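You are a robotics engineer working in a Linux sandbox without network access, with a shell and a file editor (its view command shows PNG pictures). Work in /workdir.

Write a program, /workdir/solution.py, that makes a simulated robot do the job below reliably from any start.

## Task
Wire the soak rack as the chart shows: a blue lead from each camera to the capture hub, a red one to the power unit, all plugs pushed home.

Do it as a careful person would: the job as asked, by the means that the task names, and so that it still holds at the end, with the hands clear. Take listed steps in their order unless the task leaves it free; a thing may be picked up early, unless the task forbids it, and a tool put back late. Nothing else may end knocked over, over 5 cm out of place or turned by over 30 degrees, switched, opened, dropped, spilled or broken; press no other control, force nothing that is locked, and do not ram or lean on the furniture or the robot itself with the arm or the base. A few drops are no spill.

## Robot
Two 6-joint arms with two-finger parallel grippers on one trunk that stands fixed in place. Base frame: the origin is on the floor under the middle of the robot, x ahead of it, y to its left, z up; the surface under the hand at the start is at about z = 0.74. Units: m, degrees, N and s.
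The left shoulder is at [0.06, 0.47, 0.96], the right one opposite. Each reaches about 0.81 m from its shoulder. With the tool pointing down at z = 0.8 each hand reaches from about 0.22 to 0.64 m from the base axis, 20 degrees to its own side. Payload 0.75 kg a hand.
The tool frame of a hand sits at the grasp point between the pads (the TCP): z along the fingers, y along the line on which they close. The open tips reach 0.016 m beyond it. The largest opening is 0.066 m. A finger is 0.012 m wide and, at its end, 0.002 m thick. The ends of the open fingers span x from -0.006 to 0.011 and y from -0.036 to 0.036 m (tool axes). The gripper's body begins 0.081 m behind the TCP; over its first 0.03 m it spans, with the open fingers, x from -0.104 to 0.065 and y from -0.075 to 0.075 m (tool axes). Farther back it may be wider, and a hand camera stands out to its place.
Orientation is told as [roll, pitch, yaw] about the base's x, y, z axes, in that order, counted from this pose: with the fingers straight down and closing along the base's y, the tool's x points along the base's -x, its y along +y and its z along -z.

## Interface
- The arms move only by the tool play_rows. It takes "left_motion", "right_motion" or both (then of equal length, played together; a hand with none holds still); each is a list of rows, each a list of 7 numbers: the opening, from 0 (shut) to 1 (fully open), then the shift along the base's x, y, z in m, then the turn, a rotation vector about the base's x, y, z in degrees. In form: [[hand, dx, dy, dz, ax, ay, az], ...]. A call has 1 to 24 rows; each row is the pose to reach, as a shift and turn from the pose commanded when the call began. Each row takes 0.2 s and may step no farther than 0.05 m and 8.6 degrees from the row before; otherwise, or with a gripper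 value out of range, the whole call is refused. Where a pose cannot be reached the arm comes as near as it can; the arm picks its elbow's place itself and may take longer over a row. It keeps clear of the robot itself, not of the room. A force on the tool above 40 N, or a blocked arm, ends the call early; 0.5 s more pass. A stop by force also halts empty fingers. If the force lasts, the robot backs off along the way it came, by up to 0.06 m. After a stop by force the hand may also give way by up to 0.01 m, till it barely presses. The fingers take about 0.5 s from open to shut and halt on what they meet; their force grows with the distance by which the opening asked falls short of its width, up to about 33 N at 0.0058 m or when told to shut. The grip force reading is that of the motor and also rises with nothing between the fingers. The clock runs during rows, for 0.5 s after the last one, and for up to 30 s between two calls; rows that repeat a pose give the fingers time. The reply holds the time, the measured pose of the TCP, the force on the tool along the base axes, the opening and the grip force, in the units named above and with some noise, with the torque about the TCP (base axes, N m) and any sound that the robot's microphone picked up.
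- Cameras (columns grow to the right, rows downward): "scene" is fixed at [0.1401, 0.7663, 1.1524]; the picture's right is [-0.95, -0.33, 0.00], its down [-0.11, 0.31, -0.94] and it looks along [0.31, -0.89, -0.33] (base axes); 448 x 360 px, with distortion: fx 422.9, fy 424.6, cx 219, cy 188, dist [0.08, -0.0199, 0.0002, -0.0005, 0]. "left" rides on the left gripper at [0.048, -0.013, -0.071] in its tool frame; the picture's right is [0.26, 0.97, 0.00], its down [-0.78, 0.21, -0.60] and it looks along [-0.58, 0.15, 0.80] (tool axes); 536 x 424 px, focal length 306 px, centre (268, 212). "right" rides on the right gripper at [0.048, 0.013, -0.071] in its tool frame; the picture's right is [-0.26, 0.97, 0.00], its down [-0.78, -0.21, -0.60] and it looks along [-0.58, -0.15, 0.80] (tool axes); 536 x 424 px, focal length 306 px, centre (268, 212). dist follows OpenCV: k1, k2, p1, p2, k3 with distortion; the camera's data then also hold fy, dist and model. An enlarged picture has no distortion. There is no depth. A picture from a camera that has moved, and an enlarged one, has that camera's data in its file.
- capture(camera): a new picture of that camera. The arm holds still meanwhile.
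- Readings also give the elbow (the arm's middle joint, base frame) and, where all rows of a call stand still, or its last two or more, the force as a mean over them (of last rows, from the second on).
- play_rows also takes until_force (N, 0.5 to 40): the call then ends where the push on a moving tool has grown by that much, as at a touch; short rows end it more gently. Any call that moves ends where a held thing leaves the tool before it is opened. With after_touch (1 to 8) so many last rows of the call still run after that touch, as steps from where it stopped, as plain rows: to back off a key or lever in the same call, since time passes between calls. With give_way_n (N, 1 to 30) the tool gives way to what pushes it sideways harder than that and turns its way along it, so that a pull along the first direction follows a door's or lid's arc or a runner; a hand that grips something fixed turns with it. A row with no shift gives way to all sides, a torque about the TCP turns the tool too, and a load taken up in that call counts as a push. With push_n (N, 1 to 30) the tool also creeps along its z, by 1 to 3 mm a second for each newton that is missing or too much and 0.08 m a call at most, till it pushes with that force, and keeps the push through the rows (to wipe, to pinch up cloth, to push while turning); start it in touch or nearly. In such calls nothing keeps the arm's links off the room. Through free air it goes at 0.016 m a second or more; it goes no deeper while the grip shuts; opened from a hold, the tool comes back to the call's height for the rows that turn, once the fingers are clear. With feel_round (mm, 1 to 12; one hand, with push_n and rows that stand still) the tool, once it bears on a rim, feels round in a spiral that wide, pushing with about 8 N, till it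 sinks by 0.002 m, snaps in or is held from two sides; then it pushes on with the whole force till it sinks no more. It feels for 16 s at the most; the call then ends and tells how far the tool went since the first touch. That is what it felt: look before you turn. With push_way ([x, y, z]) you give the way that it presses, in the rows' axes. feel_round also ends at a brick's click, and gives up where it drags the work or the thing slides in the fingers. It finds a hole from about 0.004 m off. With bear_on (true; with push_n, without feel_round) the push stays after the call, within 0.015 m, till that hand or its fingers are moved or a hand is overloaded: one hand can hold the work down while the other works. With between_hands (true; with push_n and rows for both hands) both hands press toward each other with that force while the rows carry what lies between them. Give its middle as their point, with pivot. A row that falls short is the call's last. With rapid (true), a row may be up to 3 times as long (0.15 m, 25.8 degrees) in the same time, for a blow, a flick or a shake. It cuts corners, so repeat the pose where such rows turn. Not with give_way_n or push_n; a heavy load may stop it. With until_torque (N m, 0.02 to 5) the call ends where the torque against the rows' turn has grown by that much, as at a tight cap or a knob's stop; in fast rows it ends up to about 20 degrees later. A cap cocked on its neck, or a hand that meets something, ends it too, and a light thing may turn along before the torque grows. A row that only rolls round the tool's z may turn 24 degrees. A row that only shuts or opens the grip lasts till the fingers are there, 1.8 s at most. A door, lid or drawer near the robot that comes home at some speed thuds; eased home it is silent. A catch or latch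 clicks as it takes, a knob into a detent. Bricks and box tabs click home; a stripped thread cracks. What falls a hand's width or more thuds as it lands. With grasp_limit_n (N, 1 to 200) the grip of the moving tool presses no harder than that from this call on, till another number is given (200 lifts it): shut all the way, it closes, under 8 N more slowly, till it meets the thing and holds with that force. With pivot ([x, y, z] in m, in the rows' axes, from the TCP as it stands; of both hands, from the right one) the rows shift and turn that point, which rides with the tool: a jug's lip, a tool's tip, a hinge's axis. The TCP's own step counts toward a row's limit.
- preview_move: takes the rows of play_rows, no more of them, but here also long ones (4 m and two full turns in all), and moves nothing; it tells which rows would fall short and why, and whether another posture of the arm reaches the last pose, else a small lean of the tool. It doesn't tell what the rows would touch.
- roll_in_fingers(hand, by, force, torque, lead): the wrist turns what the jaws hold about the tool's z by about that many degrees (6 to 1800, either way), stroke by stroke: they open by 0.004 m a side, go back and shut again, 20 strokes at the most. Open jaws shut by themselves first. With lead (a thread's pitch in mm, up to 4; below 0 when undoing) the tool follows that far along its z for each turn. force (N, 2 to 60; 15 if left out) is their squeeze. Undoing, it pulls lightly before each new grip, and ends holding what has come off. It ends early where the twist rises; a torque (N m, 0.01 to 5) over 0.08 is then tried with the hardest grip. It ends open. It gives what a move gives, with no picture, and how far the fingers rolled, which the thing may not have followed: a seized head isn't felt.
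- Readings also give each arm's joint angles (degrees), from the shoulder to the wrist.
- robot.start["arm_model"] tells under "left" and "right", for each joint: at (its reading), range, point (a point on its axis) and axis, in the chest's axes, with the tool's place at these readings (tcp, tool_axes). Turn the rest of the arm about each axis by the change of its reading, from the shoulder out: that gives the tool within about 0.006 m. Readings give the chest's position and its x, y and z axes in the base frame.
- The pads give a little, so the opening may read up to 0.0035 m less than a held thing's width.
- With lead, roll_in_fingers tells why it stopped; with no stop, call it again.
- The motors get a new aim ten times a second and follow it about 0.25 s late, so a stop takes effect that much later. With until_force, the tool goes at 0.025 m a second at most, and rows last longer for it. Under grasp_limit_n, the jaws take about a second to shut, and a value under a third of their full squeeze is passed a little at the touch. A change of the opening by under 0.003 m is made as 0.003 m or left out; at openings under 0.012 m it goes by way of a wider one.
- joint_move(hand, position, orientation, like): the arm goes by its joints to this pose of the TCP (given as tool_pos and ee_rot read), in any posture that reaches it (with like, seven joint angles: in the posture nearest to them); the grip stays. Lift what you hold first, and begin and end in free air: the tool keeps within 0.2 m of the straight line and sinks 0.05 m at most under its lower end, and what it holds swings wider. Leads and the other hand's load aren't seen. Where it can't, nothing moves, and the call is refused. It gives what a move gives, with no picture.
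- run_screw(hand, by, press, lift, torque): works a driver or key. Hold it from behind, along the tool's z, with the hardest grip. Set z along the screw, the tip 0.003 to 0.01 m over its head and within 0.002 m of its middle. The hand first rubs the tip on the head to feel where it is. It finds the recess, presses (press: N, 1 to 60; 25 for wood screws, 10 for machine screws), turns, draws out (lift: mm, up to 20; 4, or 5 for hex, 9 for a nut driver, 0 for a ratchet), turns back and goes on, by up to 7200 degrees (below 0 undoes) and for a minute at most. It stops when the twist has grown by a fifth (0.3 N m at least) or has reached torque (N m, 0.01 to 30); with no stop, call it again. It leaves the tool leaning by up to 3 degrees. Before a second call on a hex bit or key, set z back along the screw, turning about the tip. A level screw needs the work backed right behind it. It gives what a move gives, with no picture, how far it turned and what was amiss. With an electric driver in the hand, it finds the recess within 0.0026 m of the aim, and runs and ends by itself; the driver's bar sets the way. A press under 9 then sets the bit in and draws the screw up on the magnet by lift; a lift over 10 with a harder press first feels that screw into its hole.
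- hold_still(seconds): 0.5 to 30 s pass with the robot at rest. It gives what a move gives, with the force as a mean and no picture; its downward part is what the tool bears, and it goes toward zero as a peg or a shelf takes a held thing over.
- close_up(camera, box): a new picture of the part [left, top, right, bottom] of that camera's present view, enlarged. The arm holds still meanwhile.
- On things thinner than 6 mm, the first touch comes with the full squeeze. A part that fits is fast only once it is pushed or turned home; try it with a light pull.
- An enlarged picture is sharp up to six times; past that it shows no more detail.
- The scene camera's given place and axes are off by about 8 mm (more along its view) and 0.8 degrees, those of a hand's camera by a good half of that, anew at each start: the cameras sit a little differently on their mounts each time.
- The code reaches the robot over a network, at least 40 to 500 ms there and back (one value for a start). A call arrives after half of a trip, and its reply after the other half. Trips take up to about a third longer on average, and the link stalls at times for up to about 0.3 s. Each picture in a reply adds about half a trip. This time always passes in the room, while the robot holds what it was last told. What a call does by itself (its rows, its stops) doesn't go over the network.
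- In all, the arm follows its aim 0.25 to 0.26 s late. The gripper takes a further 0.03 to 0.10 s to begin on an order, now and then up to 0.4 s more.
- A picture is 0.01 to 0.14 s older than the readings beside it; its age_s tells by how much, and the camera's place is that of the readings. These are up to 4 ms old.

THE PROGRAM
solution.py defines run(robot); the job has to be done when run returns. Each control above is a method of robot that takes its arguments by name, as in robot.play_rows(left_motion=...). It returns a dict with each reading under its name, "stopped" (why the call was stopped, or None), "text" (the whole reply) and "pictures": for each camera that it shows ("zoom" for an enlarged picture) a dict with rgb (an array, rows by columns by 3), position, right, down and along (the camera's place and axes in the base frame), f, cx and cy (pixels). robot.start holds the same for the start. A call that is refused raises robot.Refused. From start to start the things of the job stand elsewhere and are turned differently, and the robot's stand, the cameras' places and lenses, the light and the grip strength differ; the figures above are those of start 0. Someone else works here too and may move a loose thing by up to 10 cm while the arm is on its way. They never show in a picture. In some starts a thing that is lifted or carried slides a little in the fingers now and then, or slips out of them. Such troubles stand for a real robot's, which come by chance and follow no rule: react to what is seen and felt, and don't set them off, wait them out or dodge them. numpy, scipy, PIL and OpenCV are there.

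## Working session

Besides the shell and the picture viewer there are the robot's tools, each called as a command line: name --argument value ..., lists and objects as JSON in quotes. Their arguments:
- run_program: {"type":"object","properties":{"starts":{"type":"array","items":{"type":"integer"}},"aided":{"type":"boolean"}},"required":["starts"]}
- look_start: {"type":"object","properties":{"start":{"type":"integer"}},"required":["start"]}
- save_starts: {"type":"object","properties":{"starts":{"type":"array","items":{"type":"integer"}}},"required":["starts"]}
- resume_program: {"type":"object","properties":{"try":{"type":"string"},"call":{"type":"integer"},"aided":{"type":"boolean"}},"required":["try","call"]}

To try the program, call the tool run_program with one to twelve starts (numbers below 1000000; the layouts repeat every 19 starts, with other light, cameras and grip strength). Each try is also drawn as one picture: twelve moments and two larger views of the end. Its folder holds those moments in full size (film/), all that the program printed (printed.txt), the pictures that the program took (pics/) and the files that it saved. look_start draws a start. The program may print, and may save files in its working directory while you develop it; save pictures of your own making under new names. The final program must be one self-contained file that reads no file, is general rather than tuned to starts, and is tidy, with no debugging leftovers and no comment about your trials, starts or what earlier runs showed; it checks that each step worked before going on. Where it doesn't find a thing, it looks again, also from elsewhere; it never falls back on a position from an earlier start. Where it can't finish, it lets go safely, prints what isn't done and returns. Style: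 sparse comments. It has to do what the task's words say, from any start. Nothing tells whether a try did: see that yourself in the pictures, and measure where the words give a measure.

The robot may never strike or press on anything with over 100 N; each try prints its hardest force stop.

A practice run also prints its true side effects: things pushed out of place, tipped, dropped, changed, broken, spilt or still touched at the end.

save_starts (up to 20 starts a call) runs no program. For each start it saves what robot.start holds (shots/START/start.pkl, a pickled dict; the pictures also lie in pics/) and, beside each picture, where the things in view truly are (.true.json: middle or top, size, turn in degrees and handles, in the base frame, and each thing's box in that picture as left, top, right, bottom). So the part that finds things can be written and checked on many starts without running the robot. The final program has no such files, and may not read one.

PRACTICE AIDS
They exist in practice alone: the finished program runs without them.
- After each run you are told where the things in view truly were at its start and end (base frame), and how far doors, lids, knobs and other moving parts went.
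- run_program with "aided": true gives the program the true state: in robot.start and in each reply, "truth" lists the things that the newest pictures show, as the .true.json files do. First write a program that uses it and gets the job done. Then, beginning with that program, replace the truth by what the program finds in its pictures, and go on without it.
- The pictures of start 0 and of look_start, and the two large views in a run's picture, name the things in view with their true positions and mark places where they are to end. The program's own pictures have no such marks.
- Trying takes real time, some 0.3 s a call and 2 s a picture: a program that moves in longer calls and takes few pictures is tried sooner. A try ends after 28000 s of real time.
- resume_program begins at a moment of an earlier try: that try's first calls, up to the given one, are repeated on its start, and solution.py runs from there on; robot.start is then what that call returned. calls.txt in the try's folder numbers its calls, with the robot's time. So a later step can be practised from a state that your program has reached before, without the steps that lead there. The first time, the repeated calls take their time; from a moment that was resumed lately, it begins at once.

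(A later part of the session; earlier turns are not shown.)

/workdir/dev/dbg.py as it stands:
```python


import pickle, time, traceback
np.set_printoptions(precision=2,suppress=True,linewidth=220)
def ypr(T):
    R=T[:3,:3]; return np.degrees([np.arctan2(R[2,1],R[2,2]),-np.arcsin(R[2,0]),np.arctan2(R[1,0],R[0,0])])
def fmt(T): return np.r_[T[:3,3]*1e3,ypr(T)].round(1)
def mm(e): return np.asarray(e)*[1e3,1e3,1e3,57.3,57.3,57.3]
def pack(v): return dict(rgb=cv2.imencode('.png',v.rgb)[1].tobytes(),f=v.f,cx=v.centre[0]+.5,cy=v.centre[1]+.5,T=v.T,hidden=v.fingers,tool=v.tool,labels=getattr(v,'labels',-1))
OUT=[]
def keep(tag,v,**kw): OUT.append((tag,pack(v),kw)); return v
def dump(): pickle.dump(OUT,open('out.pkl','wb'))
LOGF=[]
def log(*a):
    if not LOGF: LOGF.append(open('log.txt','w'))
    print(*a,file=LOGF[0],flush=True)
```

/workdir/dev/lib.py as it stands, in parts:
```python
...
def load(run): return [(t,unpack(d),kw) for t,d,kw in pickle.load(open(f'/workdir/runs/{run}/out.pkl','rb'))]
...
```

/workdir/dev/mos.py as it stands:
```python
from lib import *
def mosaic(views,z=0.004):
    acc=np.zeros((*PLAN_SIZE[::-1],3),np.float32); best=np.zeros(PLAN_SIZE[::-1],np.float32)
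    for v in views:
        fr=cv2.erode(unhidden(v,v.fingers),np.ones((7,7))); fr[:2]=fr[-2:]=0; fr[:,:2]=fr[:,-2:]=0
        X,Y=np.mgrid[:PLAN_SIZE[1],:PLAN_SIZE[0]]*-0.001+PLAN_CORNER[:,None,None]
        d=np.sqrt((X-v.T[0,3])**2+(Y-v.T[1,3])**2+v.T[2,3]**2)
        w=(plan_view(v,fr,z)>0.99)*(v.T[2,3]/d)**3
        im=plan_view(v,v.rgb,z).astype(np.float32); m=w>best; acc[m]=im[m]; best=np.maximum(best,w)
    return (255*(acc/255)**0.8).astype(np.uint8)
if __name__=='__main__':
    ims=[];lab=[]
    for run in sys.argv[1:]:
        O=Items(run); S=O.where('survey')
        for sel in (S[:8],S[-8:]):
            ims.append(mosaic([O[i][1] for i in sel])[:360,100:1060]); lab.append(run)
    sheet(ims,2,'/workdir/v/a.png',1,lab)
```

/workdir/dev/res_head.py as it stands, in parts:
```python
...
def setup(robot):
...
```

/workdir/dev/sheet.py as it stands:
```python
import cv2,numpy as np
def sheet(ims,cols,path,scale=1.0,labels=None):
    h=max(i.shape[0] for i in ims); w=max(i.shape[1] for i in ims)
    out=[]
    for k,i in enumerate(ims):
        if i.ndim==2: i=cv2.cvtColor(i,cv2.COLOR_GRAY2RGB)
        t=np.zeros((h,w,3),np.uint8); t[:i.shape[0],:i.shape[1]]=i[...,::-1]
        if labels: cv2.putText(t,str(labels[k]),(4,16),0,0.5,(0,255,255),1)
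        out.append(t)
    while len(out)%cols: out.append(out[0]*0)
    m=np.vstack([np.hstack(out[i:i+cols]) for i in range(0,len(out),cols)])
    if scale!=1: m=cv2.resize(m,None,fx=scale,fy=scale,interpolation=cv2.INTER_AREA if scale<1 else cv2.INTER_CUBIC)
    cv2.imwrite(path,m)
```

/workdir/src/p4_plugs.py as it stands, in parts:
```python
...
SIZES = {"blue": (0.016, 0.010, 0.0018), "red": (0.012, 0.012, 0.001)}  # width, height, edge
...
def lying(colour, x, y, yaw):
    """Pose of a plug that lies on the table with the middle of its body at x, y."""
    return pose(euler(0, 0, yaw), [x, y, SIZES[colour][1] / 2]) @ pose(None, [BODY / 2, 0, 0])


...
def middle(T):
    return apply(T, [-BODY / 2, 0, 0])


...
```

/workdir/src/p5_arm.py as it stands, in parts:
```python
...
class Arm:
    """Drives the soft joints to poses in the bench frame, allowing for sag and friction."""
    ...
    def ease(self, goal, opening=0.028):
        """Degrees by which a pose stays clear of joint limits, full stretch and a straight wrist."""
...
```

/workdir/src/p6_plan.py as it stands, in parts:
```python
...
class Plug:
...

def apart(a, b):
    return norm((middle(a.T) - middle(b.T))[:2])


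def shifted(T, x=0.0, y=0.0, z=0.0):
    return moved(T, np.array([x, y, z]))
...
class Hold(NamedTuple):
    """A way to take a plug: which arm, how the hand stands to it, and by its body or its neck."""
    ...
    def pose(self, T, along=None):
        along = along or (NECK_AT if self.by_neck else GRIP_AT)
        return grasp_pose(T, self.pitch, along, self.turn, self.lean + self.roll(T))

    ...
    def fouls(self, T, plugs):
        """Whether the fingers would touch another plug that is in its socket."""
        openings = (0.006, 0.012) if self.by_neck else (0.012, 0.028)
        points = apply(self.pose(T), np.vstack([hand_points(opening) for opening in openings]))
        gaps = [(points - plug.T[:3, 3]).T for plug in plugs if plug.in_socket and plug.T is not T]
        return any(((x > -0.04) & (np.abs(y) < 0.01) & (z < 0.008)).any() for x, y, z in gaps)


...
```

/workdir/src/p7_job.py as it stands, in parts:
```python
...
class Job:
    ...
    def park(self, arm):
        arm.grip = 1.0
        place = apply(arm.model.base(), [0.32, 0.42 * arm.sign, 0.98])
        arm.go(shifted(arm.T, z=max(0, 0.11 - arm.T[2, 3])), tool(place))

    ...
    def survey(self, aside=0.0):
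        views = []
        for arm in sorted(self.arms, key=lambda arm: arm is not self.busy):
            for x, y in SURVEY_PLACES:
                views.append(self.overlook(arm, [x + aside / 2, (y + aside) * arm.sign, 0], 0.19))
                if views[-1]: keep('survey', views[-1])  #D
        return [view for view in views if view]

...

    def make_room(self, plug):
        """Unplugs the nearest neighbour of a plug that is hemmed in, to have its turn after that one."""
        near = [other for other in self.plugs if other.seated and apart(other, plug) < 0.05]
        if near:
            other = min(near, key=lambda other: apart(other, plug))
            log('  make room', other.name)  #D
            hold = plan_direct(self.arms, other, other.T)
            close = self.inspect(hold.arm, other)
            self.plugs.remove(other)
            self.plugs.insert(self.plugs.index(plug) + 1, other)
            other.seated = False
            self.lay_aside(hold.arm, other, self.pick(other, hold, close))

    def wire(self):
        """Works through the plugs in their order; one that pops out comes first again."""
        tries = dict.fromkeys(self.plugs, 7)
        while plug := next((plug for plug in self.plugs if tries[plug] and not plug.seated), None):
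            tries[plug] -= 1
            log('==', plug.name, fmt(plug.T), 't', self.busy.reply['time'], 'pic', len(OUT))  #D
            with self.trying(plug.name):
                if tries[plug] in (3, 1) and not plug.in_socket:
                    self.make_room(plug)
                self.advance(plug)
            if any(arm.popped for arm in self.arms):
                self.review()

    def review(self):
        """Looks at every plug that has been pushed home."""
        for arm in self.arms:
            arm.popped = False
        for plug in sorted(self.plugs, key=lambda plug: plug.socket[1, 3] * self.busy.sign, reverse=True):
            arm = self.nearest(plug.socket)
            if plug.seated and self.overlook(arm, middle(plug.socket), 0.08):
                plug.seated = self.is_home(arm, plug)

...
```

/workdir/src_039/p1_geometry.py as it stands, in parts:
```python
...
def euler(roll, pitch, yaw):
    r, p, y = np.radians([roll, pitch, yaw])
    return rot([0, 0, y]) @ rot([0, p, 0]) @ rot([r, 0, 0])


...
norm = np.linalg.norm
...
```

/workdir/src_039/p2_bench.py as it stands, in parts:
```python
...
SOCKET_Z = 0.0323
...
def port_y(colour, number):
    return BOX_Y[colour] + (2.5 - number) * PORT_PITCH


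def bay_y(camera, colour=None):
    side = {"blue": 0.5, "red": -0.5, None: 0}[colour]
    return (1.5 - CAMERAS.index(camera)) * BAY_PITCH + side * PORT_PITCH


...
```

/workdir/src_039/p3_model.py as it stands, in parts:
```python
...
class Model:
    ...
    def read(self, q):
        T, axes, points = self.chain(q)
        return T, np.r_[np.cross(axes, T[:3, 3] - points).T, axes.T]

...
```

resume_program --try "041_start232" --call 1516

```text
start 232: the program ran to its end; ended at 3759 s after 835 calls; force stops 1, the hardest at 40 N; side effects: none; picture: runs/044_start232/film.png
truly, at the start (base frame, m): data lead middle [0.365, 0.395, 0.744]; data plug middle [0.477, 0.441, 0.745], turned -81.0 degrees; data plug middle [0.477, 0.392, 0.745], turned -77.0 degrees; data lead middle [0.354, 0.372, 0.743]; data plug middle [0.467, 0.347, 0.745], turned -112.0 degrees; data plug middle [0.448, 0.304, 0.745], turned -114.0 degrees; data lead middle [0.308, 0.222, 0.743]; data plug middle [0.424, 0.242, 0.745], turned -91.0 degrees; data plug middle [0.42, 0.196, 0.745], turned -93.0 degrees; data lead middle [0.329, 0.162, 0.743]; data plug middle [0.444, 0.152, 0.745], turned -105.0 degrees; power lead middle [0.371, 0.03, 0.742]; power plug middle [0.482, 0.065, 0.746], turned -85.0 degrees; power plug middle [0.487, 0.017, 0.746], turned -85.0 degrees; power lead middle [0.302, -0.019, 0.745]; power plug middle [0.403, -0.018, 0.747], turned 107.0 degrees
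truly, at the end (base frame, m): data lead middle [0.396, 0.169, 0.754]; data plug middle [0.314, 0.151, 0.75], turned -69.0 degrees; data plug middle [0.519, 0.212, 0.772], turned -90.0 degrees; data lead middle [0.433, 0.239, 0.757]; data plug middle [0.519, 0.381, 0.772], turned -89.0 degrees; data plug middle [0.519, 0.142, 0.772], turned -90.0 degrees; data lead middle [0.516, 0.296, 0.788]; data plug middle [0.519, 0.347, 0.772], turned -90.0 degrees; data plug middle [0.519, 0.313, 0.772], turned -90.0 degrees; data lead middle [0.407, 0.079, 0.765]; data plug middle [0.359, 0.035, 0.745], turned 67.0 degrees; data plug middle [0.519, 0.002, 0.772], turned -90.0 degrees; power lead middle [0.434, 0.041, 0.754]; power plug middle [0.519, 0.178, 0.772], turned -90.0 degrees; power plug middle [0.519, -0.099, 0.772], turned -91.0 degrees; power lead middle [0.442, -0.033, 0.761]
Trouble with the blue camera C: it lies out of reach
Trouble with the blue camera C: it lies out of reach
Trouble with the blue camera C: it lies out of reach
Trouble with the blue camera C: it lies out of reach
Trouble with the blue camera C: it lies out of reach
Trouble with the blue camera C: it was not found
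Trouble with the blue camera C: it was not found
Trouble with the blue port 4: it could not be made out in the fingers
Trouble with the blue port 4: it is no longer where it was
Trouble with the blue port 4: it is no longer where it was
Trouble with the blue port 4: the fingers came down on something
Trouble with the blue port 4: the fingers closed to 16 mm
['blue camera C', 'blue port 4']
```

```bash
cd /workdir; grep -v '^    ' runs/044_start232/log.txt | cut -c1-170 | head -230; cat dev/split.py dev/t46.py dev/raw.py
```

```text
== blue camera C [-22. 214.   5.   0.  -0.   0.] t 2459.3 pic 0
  close [-27.7 226.7   5.6  -1.5   7.3  60.3] 0.72 True
  room 4.9 1.4 0
  plan ('left', np.float64(-22.6589069812854))
  FAILED Failed('it lies out of reach') 
== blue camera C [-27.7 226.7   5.6  -1.5   7.3  60.3] t 2469.3 pic 2
  close [-27.7 226.9   6.3  -2.4   7.6  58.6] 0.72 True
  room 5.0 -0.3 0
  plan ('left', np.float64(-22.440610845915078))
  FAILED Failed('it lies out of reach') 
== blue camera C [-27.7 226.9   6.3  -2.4   7.6  58.6] t 2474.6 pic 4
  close [-27.7 227.1   4.3  -5.4   7.1  58.7] 0.72 True
  room 5.0 -0.2 0
  plan ('left', np.float64(-22.886867730695556))
  FAILED Failed('it lies out of reach') 
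== blue camera C [-27.7 227.1   4.3  -5.4   7.1  58.7] t 2477.9 pic 6
  make room blue port 3
  close [  0.3 222.9  31.4   1.7  -0.2   0.1] 0.82 False
  grip -16 30 5.6
  hover [-0.2 -0.1  1.2 -0.5  1.7 -0.3] 1.0
  at [ 0.15  0.57  0.12  0.29  0.05 -0.32] 0.0
  closed 0.0148
  close [-27.7 227.3   0.9  -5.7  12.1  58.2] 0.94 True
  room 5.7 -0.3 0
  plan ('left', np.float64(-21.90453902914461))
  FAILED Failed('it lies out of reach') 
  home [ 0.2 -0.3 -0.3  0.9  0.  -0. ] 0.98
  home [ 0.2 -0.  -0.3  1.2 -0.  -0.1] 0.98
  home [ 0.3 -0.4 -0.3  1.1  0.  -0.1] 0.98
  home [ 0.3  0.2 -0.2  1.2  0.  -0.1] 0.97
  home [ 0.8 -0.  -0.2 -0.1 -0.   0.3] 0.98
  home [ 0.3  0.2 -0.2  1.6 -0.  -0.2] 0.98
  home [ 0.7  0.  -0.2  0.  -0.   0.8] 0.98
  home [ 0.6  0.   0.2  0.1 -0.2 -0.1] 1.0
  home [ 0.2  0.3  0.  -0.3  0.1 -0.1] 0.98
  home [ 0.8 -0.   0.1 -0.  -0.1 -0.6] 0.96
  home [ 0.7 -0.1 -0.1  0.1 -0.  -0.7] 0.98
  home [ 0.8 -0.1 -0.1  0.1 -0.  -0.3] 0.98
  home [ 0.7 -0.  -0.2  0.  -0.1 -0.5] 1.0
  home [ 0.8 -0.1 -0.2 -0.1 -0.1 -0.5] 0.99
== blue camera C [-27.7 227.3   0.9  -5.7  12.1  58.2] t 2559.5 pic 25
  close [-27.7 227.2   1.2  -6.6  10.8  58.2] 0.92 True
  room 5.1 -0.3 0
  plan ('left', np.float64(-23.240326666542394))
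  FAILED Failed('it lies out of reach') 
== blue camera C [-27.7 227.2   1.2  -6.6  10.8  58.2] t 2569.6 pic 27
  make room blue port 4
  close [  0.5 188.8  30.4   0.3  -0.   -0.1] 0.98 False
  grip -16 30 5.5
  hover [-0.1 -0.2  2.  -0.8  0.1 -0. ] 1.0
  at [ 0.78  0.2  -0.18 -0.23 -0.19  0.18] 0.0
  closed 0.0148
  leaning [-48.8 262.2   8.    0.   -0.    0. ] 0.0 0.0
  close [-27.8 227.4   4.6  -0.    0.4  57.8] 0.0 False
  AMBIG blue pic 44
  moved blue camera C [-27.8 227.4   4.6  -0.    0.4  57.8] [-93.1 242.5   5.    0.   -0.   37. ] 0.7
  moved blue port 3 [-126.  195.    5.    0.   -0.    0.] [-97.7 206.1   4.9  -0.1   0.2  23.4] 0.75
  leaning [-124.1  210.     8.     0.    -0.     0. ] 0.0 0.63
  close [-92.9 242.2   9.4  82.8  -0.4  35.4] 0.63 False
  leaning [-122.9  210.4    8.     0.    -0.     0. ] 0.0 0.66
  close [-94.  242.5  11.8  89.2  -0.9  36.8] 0.66 False
  leaning [-108.4  221.9    8.     0.    -0.     0. ] 0.0 0.56
  close [-115.5  226.5    9.    89.2    1.4 -141.2] 0.56 False
  leaning [-144.1  203.1    8.     0.    -0.     0. ] 0.0 0.62
  close [-92.7 242.4  10.   82.6  -1.   35.5] 0.62 False
  FAILED Failed('it was not found') 
  home [ 0.7 -0.1 -0.2 -0.1 -0.1 -0.5] 1.0
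  home [ 0.7 -0.1 -0.2 -0.  -0.1 -0.6] 1.0
  home [ 0.8 -0.1 -0.1  0.2 -0.  -0.3] 0.98
  home [ 0.8 -0.1 -0.1  0.2 -0.  -0.7] 0.98
  home [ 0.7  0.   0.1  0.1 -0.1 -0.6] 0.99
  home [ 0.3  0.2 -0.  -0.2  0.1 -0.1] 0.98
  home [ 0.7 -0.   0.2  0.  -0.2 -0.1] 1.0
  home [ 0.8 -0.  -0.2 -0.1 -0.   0.8] 0.99
  home [ 0.3  0.2 -0.2  1.7 -0.  -0.2] 0.98
  home [ 0.7 -0.2 -0.2 -0.  -0.   0.3] 0.99
  home [ 0.4  0.2 -0.2  1.   0.  -0.1] 0.97
  home [ 0.2 -0.1 -0.3  0.8  0.  -0.1] 0.98
  home [ 0.2 -0.4 -0.3  0.9 -0.   0. ] 0.98
== blue camera C [-93.1 242.5   5.    0.   -0.   37. ] t 2760.4 pic 77
  leaning [-122.6  210.6    8.     0.    -0.     0. ] 0.0 0.65
  close [-93.9 242.3   9.  -90.8  -1.1  36.6] 0.65 False
  leaning [-108.2  222.1    8.     0.    -0.     0. ] 0.0 0.58
  close [-115.9  226.3    9.4   89.5    0.3 -141.4] 0.58 False
  leaning [-143.9  203.3    8.     0.    -0.     0. ] 0.0 0.62
  close [-92.8 242.2   9.7  82.9  -0.5  35.5] 0.62 False
  leaning [-122.9  210.4    8.     0.    -0.     0. ] 0.0 0.66
  close [-94.1 242.5  11.7  89.   -1.   36.8] 0.66 False
  leaning [-108.3  221.7    8.     0.    -0.     0. ] 0.0 0.58
  close [-115.6  226.2    8.9   89.3    1.2 -141.1] 0.58 False
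  FAILED Failed('it was not found') 
== blue port 4 [-126.  180.    5.    0.   -0.    0.] t 2882.9 pic 111
  close [-123.3  184.1    5.2   -0.7    2.1    8.1] 0.74 True
  room -0.6 -0.9 0
  plan ('left', np.float64(-19.857799393281304))
  grip -15 30 -0.6
  hover [-0.7 -0.3  0.2  0.9  5.5  0.3] 0.74
  at [-0.48 -0.25 -0.47 -0.18  0.17 -0.27] 0.0
  closed 0.0148
  held [ 0.2 -0.8  0.   0.3  1.1 -0.4] 0.64 labels 3 play [ 0.    0.01  0.01  0.   -0.01 -0.01] tip in plug [-15.18   0.72  -1.25]
  FAILED Failed('it could not be made out in the fingers') 
== blue port 4 [-171.  105.    5.    0.   -0.    0.] t 2924.2 pic 115
  leaning [-240.8  140.6    4.5   12.3   17.5  149.2] 0.96 0.39
  close [-198.8  103.6    8.2   85.1   -1.9 -176.5] 0.39 False
  AMBIG blue pic 129
  moved blue camera C [-93.1 242.5   5.    0.   -0.   37. ] [-240.9  140.4    5.1   -2.4    0.1  147.5] 0.88
  moved blue port 4 [-171.  105.    5.    0.   -0.    0.] [-201.6  120.9    5.     0.1    0.1 -158.6] 0.56
  moved blue port 3 [-103.2  203.8    4.9    0.9    0.1   16.2] [-147.7  149.8    5.     0.     0.1    2.2] 0.62
  leaning [-180.8  129.3   21.1  -53.9  -23.2   15.2] 0.61 0.52
  close [-198.1  126.1    1.9   -8.3    0.6 -160.6] 0.52 False
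  leaning [-198.9  125.    19.4   44.6   61.1 -157.3] 0.65 0.51
  close [-176.6  132.6   10.1    4.1    1.5   20. ] 0.51 False
  close [-201.1  122.7    6.5  -16.5    0.3 -159. ] 0.7 True
  room -0.4 -6.0 1
  plan False
  relay left -20 0 -15 True [-186.   75.    5.    0.   -0.    0.]
  grip -45 16 -6.0
  hover [ 1.9  1.   1.2 17.5  2.6  3.7] 0.2
  FAILED Failed('it is no longer where it was') 
== blue port 4 [-201.1  122.7    6.5  -16.5    0.3 -159. ] t 3019.2 pic 136
  close [-202.2  123.    10.2   -7.5   -3.6 -159.8] 0.75 True
  room -0.7 -6.2 2
  plan None
  relay left -20 0 0 False [-186.   75.    5.    0.   -0.    0.]
  grip -15 23 -0.7
  hover [  0.2  -2.    7.5 -19.9  -5.6  -2.3] 0.37
  FAILED Failed('it is no longer where it was') 
== blue port 4 [-202.2  123.    10.2   -7.5   -3.6 -159.8] t 3044.2 pic 139
  close [-201.7  123.5   10.5   -8.2   -6.  -160.2] 0.74 True
  room -0.8 -5.5 3
  plan False
  relay left -30 0 0 True [-186.   75.    5.    0.   -0.    0.]
  grip -45 13 -5.5
  hover [ 1.6  0.   1.3 54.9  2.9  0.4] 0.54
  at [-1.99  1.41 -5.17  0.19  0.31 -0.31] 0
  FAILED Failed('the fingers came down on something') 
== blue port 4 [-203.   122.8   11.9   46.7   -3.2 -160.2] t 3076.7 pic 142
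  moved blue camera C [-240.9  140.4    5.1   -2.4    0.1  147.5] [-239.1  150.7    5.     0.    -0.   177.3] 0.79
  leaning [-182.1  130.8   24.2  111.5  -32.6   20.4] 0.68 0.6
  close [-175.1  130.5    8.8   -8.6    4.4   14.4] 0.6 False
  close [-175.4  130.5   11.   -61.3   -4.    15.1] 0.77 False
  room -2.9 4.0 4
  plan False
  relay left 12 0 -28 True [-171.  -75.    5.    0.   -0.    0.]
  grip -42 11 4.0
  hover [ 0.6  1.3 -0.9  2.5  0.2  1.7] 0.84
  at [-0.73  0.07 -0.35 -0.02  0.15 -0.3 ] 0
  closed 0.0046
== blue port 4 [-171.  -75.    5.    0.   -0.    0.] t 3181.3 pic 160
  moved blue port 4 [-171.  -75.    5.    0.   -0.    0.] [-171.6  -54.6    4.9   -0.4    0.3    8.6] 0.74
  close [-172.4  -54.5    7.1   21.5    3.6    9.7] 0.93 True
  room 1.6 3.5 0
  plan ('left', np.float64(-18.411725088990384))
  grip -12 23 1.6
  hover [-1.3 -0.3  1.5 -1.5  4.  -0.5] 0.9
  at [0.12 0.63 0.57 0.26 0.03 0.09] 10.194153873587993
  closed 0.0164
  FAILED Failed('the fingers closed to 16 mm') 
== blue port 4 [-173.7  -54.5    5.     0.    -0.    10.8] t 3203.2 pic 163
  close [-169.8  -50.     7.9   27.3    0.    18.1] 0.95 True
  room 1.0 2.0 1
  plan False
  relay left -20 0 15 True [-186.   45.    5.    0.   -0.    0.]
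  grip -45 16 2.0
  hover [-0.4  0.1  0.7 -0.3  0.5 -0.1] 0.99
  at [ 0.48 -0.04  0.59  0.21  0.1  -0.1 ] 0
  closed 0.0018
== blue port 3 [-147.7  149.8    5.     0.     0.1    2.2] t 3245.8 pic 167
  leaning [-197.6  162.4    6.6  -91.7   20.8 -169.5] 0.94 0.05
  close [-197.6  162.4    6.6  -91.7   20.8 -169.5] 0.94 False
  room 20.0 -1.6 0
  plan None
  relay left 12 180 38 True [-172.9    8.     5.     0.    -0.   -30. ]
  grip -37 16 -1.6
  hover [-1.1 -1.5  0.3  2.4  0.4  0.6] 0.99
  at [ 0.31 -0.4   0.69 -0.07  0.16 -0.21] 0
  closed 0.0042
== blue port 3 [-172.9    8.     5.     0.    -0.   -30. ] t 3302.1 pic 171
  close [-193.4   10.9    5.7   90.8   11.1  -82.4] 0.94 True
  room 21.4 -0.3 0
  plan None
  relay left -30 0 -38 True [-186.  -90.    5.    0.   -0.    0.]
  grip -37 16 -0.3
  hover [-1.2  2.3  0.4 -2.  -0.7 -3.4] 0.88
  at [ 3.07 -1.85  1.69 -0.33 -0.44  0.42] 0
  closed 0.005
  home [ 0.1 -0.3 -0.3  0.9 -0.   0.4] 0.98
  home [-1.8 -1.  -0.   0.5  0.   1.5] 0.13
  home [ 0.3  0.2 -0.2  0.9 -0.  -0.1] 0.98
  home [ 0.7 -0.1 -0.2  0.1 -0.   0.4] 0.99
  home [ 0.3  0.3 -0.1  1.6  0.  -0.2] 0.98
  home [ 0.1 -0.8 -0.2 -0.  -0.   0.8] 0.99
  home [ 0.8 -0.1  0.2  0.  -0.2  0. ] 0.98
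  home [ 0.3  0.4  0.  -0.   0.1  0. ] 1.0
  home [ 0.8  0.   0.1  0.1 -0.2 -0.6] 0.99
  home [ 0.7 -0.1 -0.2  0.  -0.  -0.9] 0.98
  home [ 0.8 -0.1 -0.1  0.1 -0.  -0.3] 0.99
  home [ 0.7 -0.  -0.2 -0.  -0.1 -0.6] 0.99
  home [ 0.8 -0.1 -0.2 -0.1 -0.1 -0.6] 1.0
== blue port 3 [-186.  -90.    5.    0.   -0.    0.] t 3397.3 pic 188
  close [-190.3  -85.4    8.2  -59.2    0.2  -14.8] 0.99 True
  room 7.6 3.6 0
  plan None
  relay left 0 0 -38 True [-157.3  -99.1    5.     0.    -0.    25. ]
  grip -37 16 3.6
  hover [ 0.3 -1.1 -0.3  2.5 -0.7 -0.8] 0.83
  at [-0.32  0.5  -2.18  0.09 -0.08 -0.4 ] 0
  closed 0.008
== blue port 3 [-157.3  -99.1    5.     0.    -0.    25. ] t 3445.2 pic 192
  close [-158.8  -98.     7.7  -35.7   -0.6   18. ] 0.99 True
  room 7.5 3.0 0
  plan ('left', np.float64(-22.563105594252374))
  grip -14 30 7.5
  hover [-0.4 -0.7  0.8  0.3  0.9  0.6] 0.98
  at [ 0.46 -0.23 -0.71 -0.27 -0.16  0.26] -25.31032850452668
  closed 0.015
  held [-0.7 -1.2 -0.9 -1.8  0.9 -1.3] 0.86 labels 3 play [-0.01 -0.01 -0.02 -0.01 -0.01  0.01] tip in plug [-13.81   0.92   1.17]
  lined [25.58  0.16  0.4   1.7  -1.04  1.24] 14
  held [ 0.   0.1  0.5 -0.9 -2.2  0. ] 0.94 labels 3 play [ 0.    0.01  0.01  0.01 -0.01  0.  ] tip in plug [-13.82   0.84   1.21]
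  lined [27.42  0.41 -0.14  0.73  1.66  0.01] 14
  home [ 0.5 -0.1 -0.2 -0.2  0.2 -0.2] 0.96
== blue port 2 [  0.2 256.9  32.    0.8   0.   -0.1] t 3513.0 pic 198
  leaning [-23.1 195.5  11.6 131.2  75.8   9.1] 0.89 0.15
  close [ -1.7 257.8  32.3   6.4   0.2   2.9] 0.15 False
  AMBIG blue pic 212
  moved blue camera C [-239.1  150.7    5.     0.    -0.   177.3] [-204.4   66.2    4.9    0.8   -0.1   15.3] 0.74
  moved blue port 4 [-186.   45.    5.    0.   -0.    0.] [-160.3  -59.9    4.7    0.2    0.1  -22.3] 1.0
  moved blue port 2 [-21.  256.9   5.    0.   -0.    0. ] [-17.  200.3   4.8  -0.8  -0.1  56.5] 1.0
  close [-20.  198.6   6.6  -4.7  -0.2  57.7] 0.97 True
  room 10.9 0.7 0
import pickle,sys,os
for run in sys.argv[1:]:
    p=f'/workdir/runs/{run}/out.pkl'
    O=pickle.load(open(p,'rb')); d=f'/workdir/runs/{run}/items'; os.makedirs(d,exist_ok=True)
    for i,o in enumerate(O): pickle.dump(o,open(f'{d}/{i:04d}_{o[0].split()[0]}.pkl','wb'))
    print(run,len(O)); del O; os.remove(p)
from mos import *
ims=[];lab=[]
for run in sys.argv[1:]:
    O=Items(run); S=O.where('survey')
    ims.append(mosaic([O[i][1] for i in S[-12:]])[110:400,220:940]); lab.append(run)
sheet(ims,3,'/workdir/v/a.png',0.9,lab)
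"""raw.py cols RUN kinds from to [step]: the program's own pictures, turned upright."""
from lib import *
import os
cols,run,kinds,a,b=int(sys.argv[1]),sys.argv[2],sys.argv[3].split(','),int(sys.argv[4]),int(sys.argv[5])
step=int(sys.argv[6]) if len(sys.argv)>6 else 1
F=sorted((int(os.path.basename(f).split('_')[0]),f) for k in kinds for f in glob.glob(f'/workdir/runs/{run}/pics/*_{k}.png'))
F=[(n,f) for n,f in F if a<=n<=b][::step]
s=1900/cols/536
sheet([cv2.resize((255*(cv2.imread(f)[::-1,::-1,::-1]/255.)**.75).astype(np.uint8),(int(536*s),int(424*s)),interpolation=cv2.INTER_AREA) for n,f in F],cols,'/workdir/v/a.png',1,[os.path.basename(f)[:-4] for n,f in F])
print(len(F))
```

```bash
cd /workdir; sed -n '800,870p' runs/041_start232/calls.txt | awk '{printf "%s:%s ", $1, substr($4,1,7)}'; echo; cat dev/flat.py; cat dev/mos.py | head -50; ls dev
```

```text
800:capture 801:close_u 802:play_ro 803:capture 804:play_ro 805:capture 806:play_ro 807:capture 808:play_ro 809:capture 810:play_ro 811:capture 812:play_ro 813:capture 814:play_ro 815:play_ro 816:capture 817:play_ro 818:capture 819:play_ro 820:capture 821:play_ro 822:capture 823:play_ro 824:capture 825:play_ro 826:capture 827:play_ro 828:play_ro 829:capture 830:close_u 831:play_ro 832:capture 833:play_ro 834:capture 835:close_u 836:play_ro 837:play_ro 838:play_ro 839:play_ro 840:play_ro 841:play_ro 842:play_ro 843:play_ro 844:play_ro 845:play_ro 846:capture 847:close_u 848:play_ro 849:capture 850:play_ro 851:play_ro 852:capture 853:close_u 854:play_ro 855:play_ro 856:play_ro 857:play_ro 858:play_ro 859:play_ro 860:play_ro 861:play_ro 862:play_ro 863:play_ro 864:play_ro 865:capture 866:close_u 867:play_ro 868:play_ro 869:capture 870:close_u 
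from lib import *
# usage: flat.py run:idx,idx run:idx ...
ims=[];lab=[]
for a in sys.argv[2:]:
    run,sel=a.split(':'); O=Items(run)
    for i in map(int,sel.split(',')):
        t,v,kw=O[i]; im=(255*(v.rgb/255.)**.75).astype(np.uint8)
        if kw.get('T') is not None: draw(v,kw['colour'],kw['T'],im)
        ims.append(cv2.resize(im[::-1,::-1],None,fx=.72,fy=.72,interpolation=cv2.INTER_AREA)); lab.append(f'{run[9:]}:{i} {t}')
sheet(ims,int(sys.argv[1]),'/workdir/v/a.png',1,lab)
from lib import *
def mosaic(views,z=0.004):
    acc=np.zeros((*PLAN_SIZE[::-1],3),np.float32); best=np.zeros(PLAN_SIZE[::-1],np.float32)
    for v in views:
        fr=cv2.erode(unhidden(v,v.fingers),np.ones((7,7))); fr[:2]=fr[-2:]=0; fr[:,:2]=fr[:,-2:]=0
        X,Y=np.mgrid[:PLAN_SIZE[1],:PLAN_SIZE[0]]*-0.001+PLAN_CORNER[:,None,None]
        d=np.sqrt((X-v.T[0,3])**2+(Y-v.T[1,3])**2+v.T[2,3]**2)
        w=(plan_view(v,fr,z)>0.99)*(v.T[2,3]/d)**3
        im=plan_view(v,v.rgb,z).astype(np.float32); m=w>best; acc[m]=im[m]; best=np.maximum(best,w)
    return (255*(acc/255)**0.8).astype(np.uint8)
if __name__=='__main__':
    ims=[];lab=[]
    for run in sys.argv[1:]:
        O=Items(run); S=O.where('survey')
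        for sel in (S[:8],S[-8:]):
            ims.append(mosaic([O[i][1] for i in sel])[:360,100:1060]); lab.append(run)
    sheet(ims,2,'/workdir/v/a.png',1,lab)
all.pkl
all2.pkl
ba0.pkl
ba0.py
bad.py
base0.py
c1.py
c2.py
c3.py
cast.py
cov.py
cr.py
dbg.py
e1.py
e2.py
e3.py
e4.py
e5.py
e6.py
e7.py
endmos.py
exp1.py
exp2.py
exp3.py
exp4.py
exp4_head.py
exp5.py
exp6.py
flat.py
fr.pkl
fr0.py
fr1.py
geo.py
kin0.py
lab.py
lib.py
m1.py
m2.py
m3.py
mates.py
mkres.py
mksten.py
mos.py
mos2.py
poses.py
pushes.py
pushes2.py
raw.py
replay.py
res_head.py
scan.py
sheet.py
show.py
split.py
stats.py
sten0.pkl
sten0.py
t1.pkl
t1.py
t10.py
t11.py
t12.py
t13.py
t2.py
t20.py
t21.py
t3.py
t30.py
t31.py
t32.py
t33.py
t34.py
t35.py
t36.py
t37.py
t38.py
t39.py
t4.py
t40.py
t41.py
t42.py
t43.py
t44.py
t45.py
t46.py
t47.py
t48.py
t49.py
t5.py
t50.py
t51.py
t52.py
t53.py
t54.py
t55.py
t56.py
t6.py
t7.py
t8.py
t9.py
tex0.py
x1.py
x232.py
```

```bash
cd /workdir/dev; python3 split.py 044_start232; python3 flat.py 4 044_start232:0,1,23,24,26,27,31,32,44,45,111,112,113,114,115,116
```

```text
044_start232 248
```

View /workdir/v/a.png

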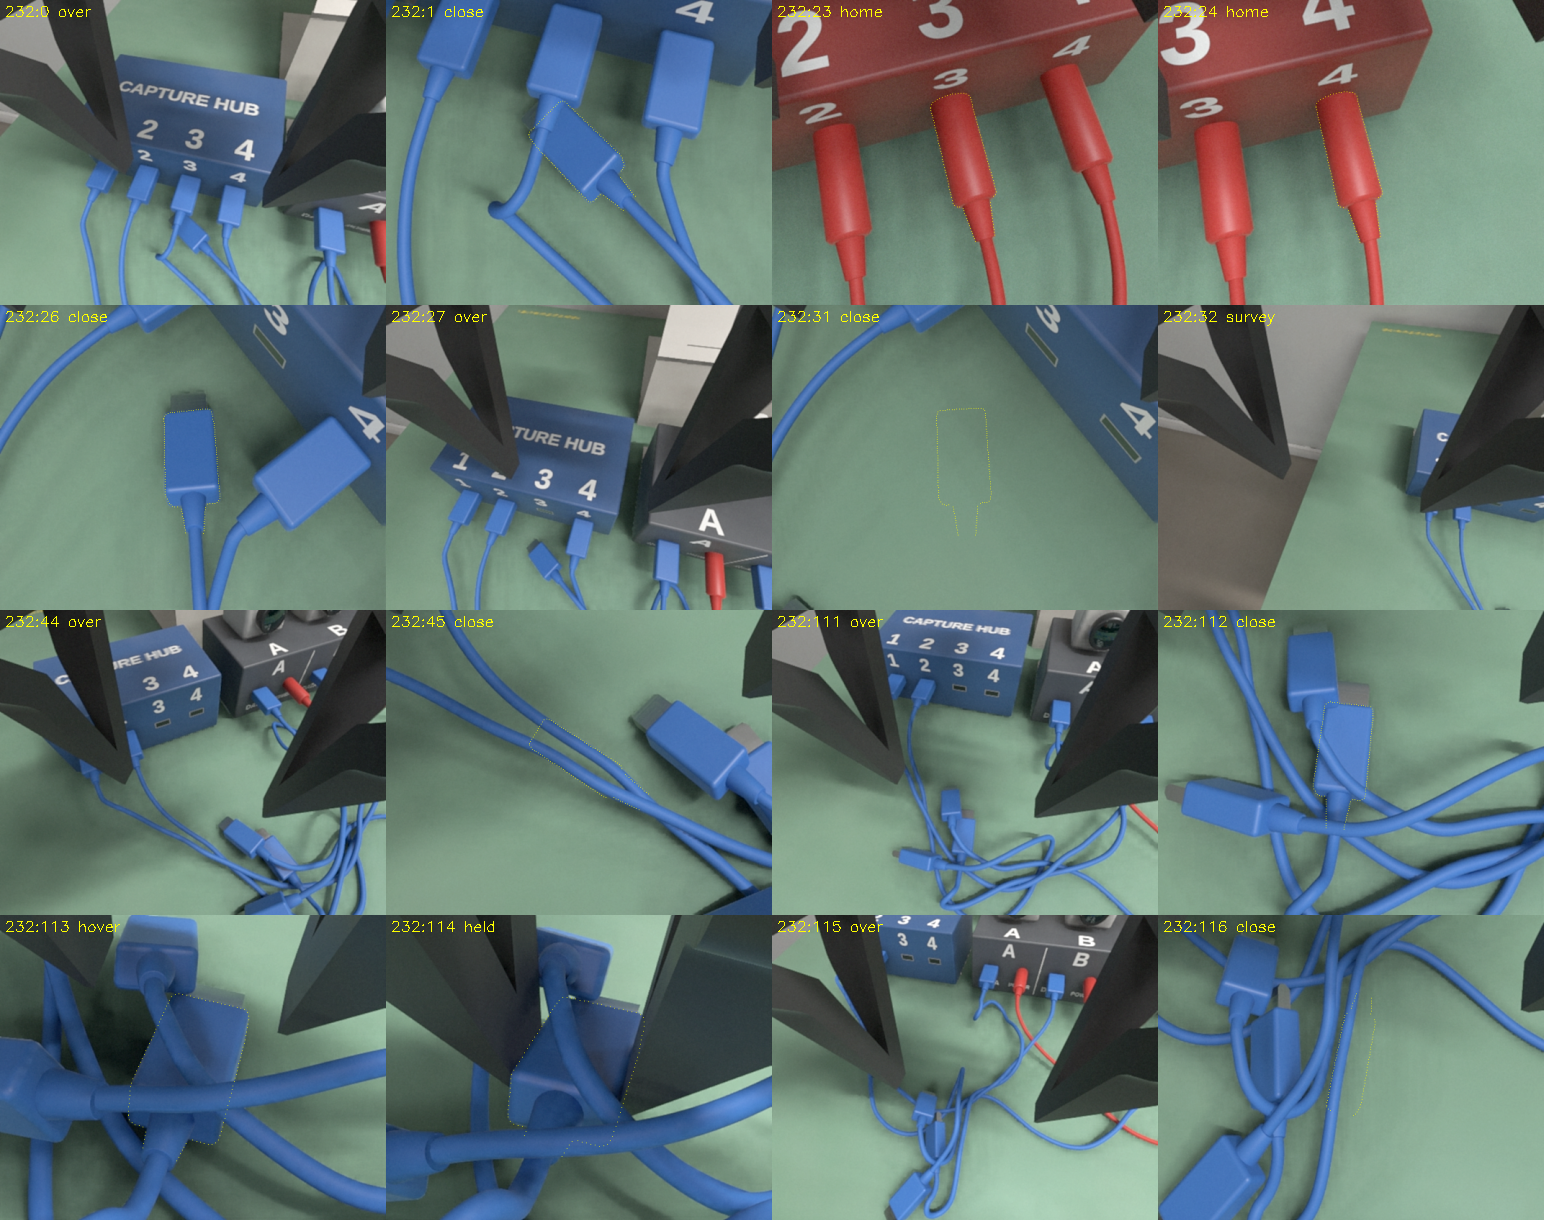

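```bash
cd /workdir/dev; cat lib.py | head -40; cat > t60.py <<'EOF'
from lib import *
class R: pass
r=R(); r.start=pickle.load(open('/workdir/shots/232/start.pkl','rb'))
arms=[Arm(r,s) for s in ('left','right')]
for a in arms: a.model.bench=pose(None,[-0.533,-0.124,-0.74])
plugs=[]
for c in SIZES:
    for y in [bay_y(k,c) for k in 'ABCD']+[port_y(c,n) for n in (1,2,3,4)]:
        p=Plug(c,pose(None,[0,y,SOCKET_Z])); p.seated=True; plugs.append(p)
p=Plug('blue',pose(euler(0,5,58.5),[-0.0277,0.227,0.005]))
for neck in (False,True):
  for turn in (0,-20,-35,-50,-58):
    print(neck,turn,[(pitch,round(Hold(arms[0],pitch,turn,0,neck).ease(p.T)),int(Hold(arms[0],pitch,turn,0,neck).fouls(p.T,plugs))) for pitch in (-45,-40,-30,-20,-10,0,12)])
EOF
python3 t60.py
```

```text
import sys,glob,pickle,time
sys.path.insert(0,'/workdir/dev')
from sheet import sheet
import numpy as np
np.set_printoptions(precision=2,suppress=True,linewidth=200)
for _f in sorted(glob.glob('/workdir/src/p*.py')): exec(compile(open(_f).read(),_f,'exec'))
def draw(v,colour,T,im=None,col=(255,255,0)):
    im=v.rgb.copy() if im is None else im
    p,n=outline(v,colour,T)
    for x,y in v.project(p):
        if 0<=x<im.shape[1]-1 and 0<=y<im.shape[0]-1: im[int(round(y)),int(round(x))]=col
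    return im
def ypr(T):
    R=T[:3,:3]; return np.degrees([np.arctan2(R[2,1],R[2,2]),-np.arcsin(R[2,0]),np.arctan2(R[1,0],R[0,0])])
def fmt(T): return np.r_[T[:3,3]*1e3,ypr(T)]
exec(open('/workdir/dev/dbg.py').read())
def unpack(d):
    v=View(d,d['T']); v.hidden=v.fingers=d['hidden']; v.tool=d.get('tool'); v.labels=d['labels']; return v
def load(run): return [(t,unpack(d),kw) for t,d,kw in pickle.load(open(f'/workdir/runs/{run}/out.pkl','rb'))]
class Items:
    def __init__(s,run):
        s.files=sorted(glob.glob(f'/workdir/runs/{run}/items/*.pkl')); s.all=None
        if s.files: s.tags=[f.rsplit('_',1)[1][:-4] for f in s.files]
        else: s.all=pickle.load(open(f'/workdir/runs/{run}/out.pkl','rb')); s.tags=[o[0].split()[0] for o in s.all]
    def __len__(s): return len(s.tags)
    def __getitem__(s,i):
        t,d,kw=s.all[i] if s.all else pickle.load(open(s.files[i],'rb'))
        if isinstance(d['rgb'],bytes): d=dict(d,rgb=cv2.imdecode(np.frombuffer(d['rgb'],np.uint8),1))
        return t,unpack(d),kw
    def where(s,*tag): return [i for i,t in enumerate(s.tags) if t in tag]
OLDF=np.array([[x, y, z] for z, xs, ys in ((0.0175, (-0.004, 0.011), (-0.001, 0.005)),(-0.062, (-0.028, 0.034), (-0.002, 0.045))) for x in xs for y in ys])
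def old_tool(v):
    a,b=v.hidden; op=norm(a[0]-b[0])+0.002
    f=OLDF+[0,op/2,0]; P=np.vstack([f,f*[1,-1,1]]); Q=np.vstack([a,b])
    U,S,Vt=np.linalg.svd((Q-Q.mean(0)).T@(P-P.mean(0))); R=U@np.diag([1,1,np.linalg.det(U@Vt)])@Vt
    return pose(R,Q.mean(0)-R@P.mean(0)),op
TIGHT=np.array([[x, y, z] for z, xs, ys in ((0.0168, (-0.0035, 0.0095), (0.0, 0.0035)),(-0.055, (-0.017, 0.021), (0.006, 0.033))) for x in xs for y in ys])
def upgrade(v):
    T,op=old_tool(v); v.tool=T; s=np.sign((inverse(T)@v.T)[1,3])
    v.fingers=[apply(T,(TIGHT+[0,op/2,0])*[1,k,1]) for k in (s,-s)]; v.opening=op; v.side=s
False 0 [(-45, 25, 1), (-40, 27, 1), (-30, 30, 1), (-20, -90, 1), (-10, -90, 1), (0, -90, 1), (12, -90, 1)]
False -20 [(-45, 13, 1), (-40, 16, 1), (-30, 23, 1), (-20, 31, 1), (-10, -90, 1), (0, -90, 1), (12, -90, 1)]
False -35 [(-45, -3, 1), (-40, 3, 1), (-30, 14, 1), (-20, 25, 1), (-10, 35, 1), (0, -90, 1), (12, -90, 1)]
False -50 [(-45, -16, 1), (-40, -9, 1), (-30, 6, 1), (-20, 20, 1), (-10, 35, 1), (0, 31, 1), (12, -90, 1)]
False -58 [(-45, -21, 1), (-40, -13, 1), (-30, 3, 1), (-20, 19, 1), (-10, 34, 1), (0, 31, 1), (12, -90, 1)]
True 0 [(-45, 25, 1), (-40, 27, 1), (-30, 30, 1), (-20, 32, 1), (-10, 33, 1), (0, 32, 1), (12, -90, 1)]
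True -20 [(-45, 15, 1), (-40, 18, 1), (-30, 25, 1), (-20, 32, 1), (-10, 34, 1), (0, 32, 1), (12, -90, 1)]
True -35 [(-45, 0, 1), (-40, 5, 1), (-30, 15, 1), (-20, 26, 1), (-10, 35, 1), (0, 32, 1), (12, -90, 1)]
True -50 [(-45, -14, 0), (-40, -7, 1), (-30, 7, 1), (-20, 21, 1), (-10, -90, 1), (0, -90, 1), (12, -90, 1)]
True -58 [(-45, -20, 0), (-40, -12, 0), (-30, 4, 0), (-20, 19, 0), (-10, 34, 1), (0, -90, 1), (12, -90, 1)]
```

```bash
cd /workdir; python3 - <<'EOF'
import shutil
def sub(f,a,b):
    s=open(f).read(); assert s.count(a)==1,(f,a,s.count(a)); open(f,'w').write(s.replace(a,b))
f='src/p7_job.py'
s=open(f).read(); i=s.index("    def make_room"); j=s.index("    def review")
o=open('src_039/p7_job.py').read(); s=s[:i]+o[o.index("    def wire"):o.index("    def review")]+s[j:]
open(f,'w').write(s)
sub('src/p6_plan.py',"""def apart(a, b):
    return norm((middle(a.T) - middle(b.T))[:2])


""","")
EOF
cat > dev/x232.py <<'EOF'

def run(robot):
    job=setup(robot)
    on=('blue camera D','blue port 4','blue port 2')
    job.review(); print([p.name for p in job.plugs if p.seated])
    p=next(p for p in job.plugs if p.name=='blue camera C')
    job.plugs=[p]+[q for q in job.plugs if q.seated]
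    p.seated=False; p.T=lying('blue',-0.036,0.214,50)
    try:
        job.wire(); job.review()
        job.survey()
    finally: dump()
    print([p.name for p in job.plugs if not p.seated])
    for arm in job.arms: job.park(arm)
EOF
./mk.sh dev/dbg.py dev/res_head.py dev/x232.py; diff -r src src_039 | grep -c '^[<>]'
```

```text
27
```

resume_program --try "041_start232" --call 826

```text
start 232: the program ran to its end; ended at 1577 s after 174 calls; force stops 1, the hardest at 40 N; side effects: none; picture: runs/045_start232/film.png
truly, at the start (base frame, m): data lead middle [0.365, 0.395, 0.744]; data plug middle [0.477, 0.441, 0.745], turned -81.0 degrees; data plug middle [0.477, 0.392, 0.745], turned -77.0 degrees; data lead middle [0.354, 0.372, 0.743]; data plug middle [0.467, 0.347, 0.745], turned -112.0 degrees; data plug middle [0.448, 0.304, 0.745], turned -114.0 degrees; data lead middle [0.308, 0.222, 0.743]; data plug middle [0.424, 0.242, 0.745], turned -91.0 degrees; data plug middle [0.42, 0.196, 0.745], turned -93.0 degrees; data lead middle [0.329, 0.162, 0.743]; data plug middle [0.444, 0.152, 0.745], turned -105.0 degrees; power lead middle [0.371, 0.03, 0.742]; power plug middle [0.482, 0.065, 0.746], turned -85.0 degrees; power plug middle [0.487, 0.017, 0.746], turned -85.0 degrees; power lead middle [0.302, -0.019, 0.745]; power plug middle [0.403, -0.018, 0.747], turned 107.0 degrees
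truly, at the end (base frame, m): data lead middle [0.238, 0.408, 0.739]; data plug middle [0.351, 0.441, 0.745], turned -86.0 degrees; data plug middle [0.351, 0.396, 0.746], turned -89.0 degrees; data lead middle [0.279, 0.4, 0.744]; data plug middle [0.356, 0.347, 0.745], turned -96.0 degrees; data plug middle [0.356, 0.307, 0.745], turned -137.0 degrees; data lead middle [0.415, 0.279, 0.754]; data plug middle [0.519, 0.347, 0.772], turned -90.0 degrees; data plug middle [0.498, 0.302, 0.752], turned -33.0 degrees; data lead middle [0.434, 0.138, 0.755]; data plug middle [0.518, 0.278, 0.771], turned -86.0 degrees; data plug middle [0.519, 0.002, 0.772], turned -90.0 degrees; power lead middle [0.434, 0.042, 0.756]; power plug middle [0.519, 0.178, 0.772], turned -90.0 degrees; power plug middle [0.519, -0.099, 0.772], turned -91.0 degrees; power lead middle [0.443, -0.032, 0.763]
['blue port 2', 'blue camera D', 'blue port 4', 'red camera A', 'red port 1', 'red camera B', 'red port 3', 'red camera C', 'red port 4']
Trouble with the blue camera C: the fingers closed to 0 mm
Trouble with the blue camera C: it lies out of reach
Trouble with the blue camera C: it lies out of reach
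Trouble with the blue camera C: it lies out of reach
Trouble with the blue camera C: it lies out of reach
Trouble with the blue camera C: it lies out of reach
['blue camera C', 'blue port 4']
```

```bash
cd /workdir; grep -n -v '^    ' runs/045_start232/log.txt | cut -c1-170 | sed -n '15,50p'; cd dev; python3 flat.py 4 045_start232:16,17,18,19,20,21,22,23
```

```text
17:  home [ 0.1 -1.  -0.3  1.2 -0.  -0. ] 0.98
18:  home [-1.9  0.1 -0.   0.   0.  -0. ] 0.14
19:== blue camera C [-27.  224.7   5.    0.   -0.   50. ] t 1457.2 pic 16
20:  leaning [-31.1 226.8   4.8   0.   34.3  56.1] 1.0 0.59
21:  close [-31.1 226.8   4.8   0.   34.3  56.1] 1.0 True
22:  room 5.0 -2.2 0
23:  plan None
24:  relay left 12 0 0 True [-111.  180.    5.    0.   -0.    0.]
25:  grip -37 16 -2.2
26:  hover [-0.3 -0.2  0.7 -0.1  0.2  0.1] 1.0
27:  at [-0.4   0.45 -0.55 -0.05  0.11 -0.04] 0
28:  closed 0.0
29:  FAILED Failed('the fingers closed to 0 mm') 
30:== blue camera C [-29.5 228.2   5.    0.   -0.   56. ] t 1486.3 pic 19
31:  close [-26.4 224.    1.  -12.4  14.4  53.5] 0.8 True
32:  room 6.0 -0.5 1
33:  plan False
34:  FAILED Failed('it lies out of reach') 
35:== blue camera C [-26.4 224.    1.  -12.4  14.4  53.5] t 1490.8 pic 21
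36:  close [-27.1 223.1   3.4  -9.4  22.3  53.2] 1.0 True
37:  room 4.5 -1.1 1
38:  plan False
39:  FAILED Failed('it lies out of reach') 
40:== blue camera C [-27.1 223.1   3.4  -9.4  22.3  53.2] t 1494.1 pic 23
41:  close [-27.  223.2   3.   -8.7  22.1  53.2] 1.0 True
42:  room 4.5 -1.1 1
43:  plan False
44:  FAILED Failed('it lies out of reach') 
45:== blue camera C [-27.  223.2   3.   -8.7  22.1  53.2] t 1497.5 pic 25
46:  close [-27.  223.2   3.   -9.4  21.9  53.1] 1.0 True
47:  room 4.5 -1.2 1
48:  plan False
49:  FAILED Failed('it lies out of reach') 
50:== blue camera C [-27.  223.2   3.   -9.4  21.9  53.1] t 1500.8 pic 27
51:  close [-27.  223.2   3.1  -8.7  21.8  53.2] 1.0 True
52:  room 5.0 -0.4 1
```

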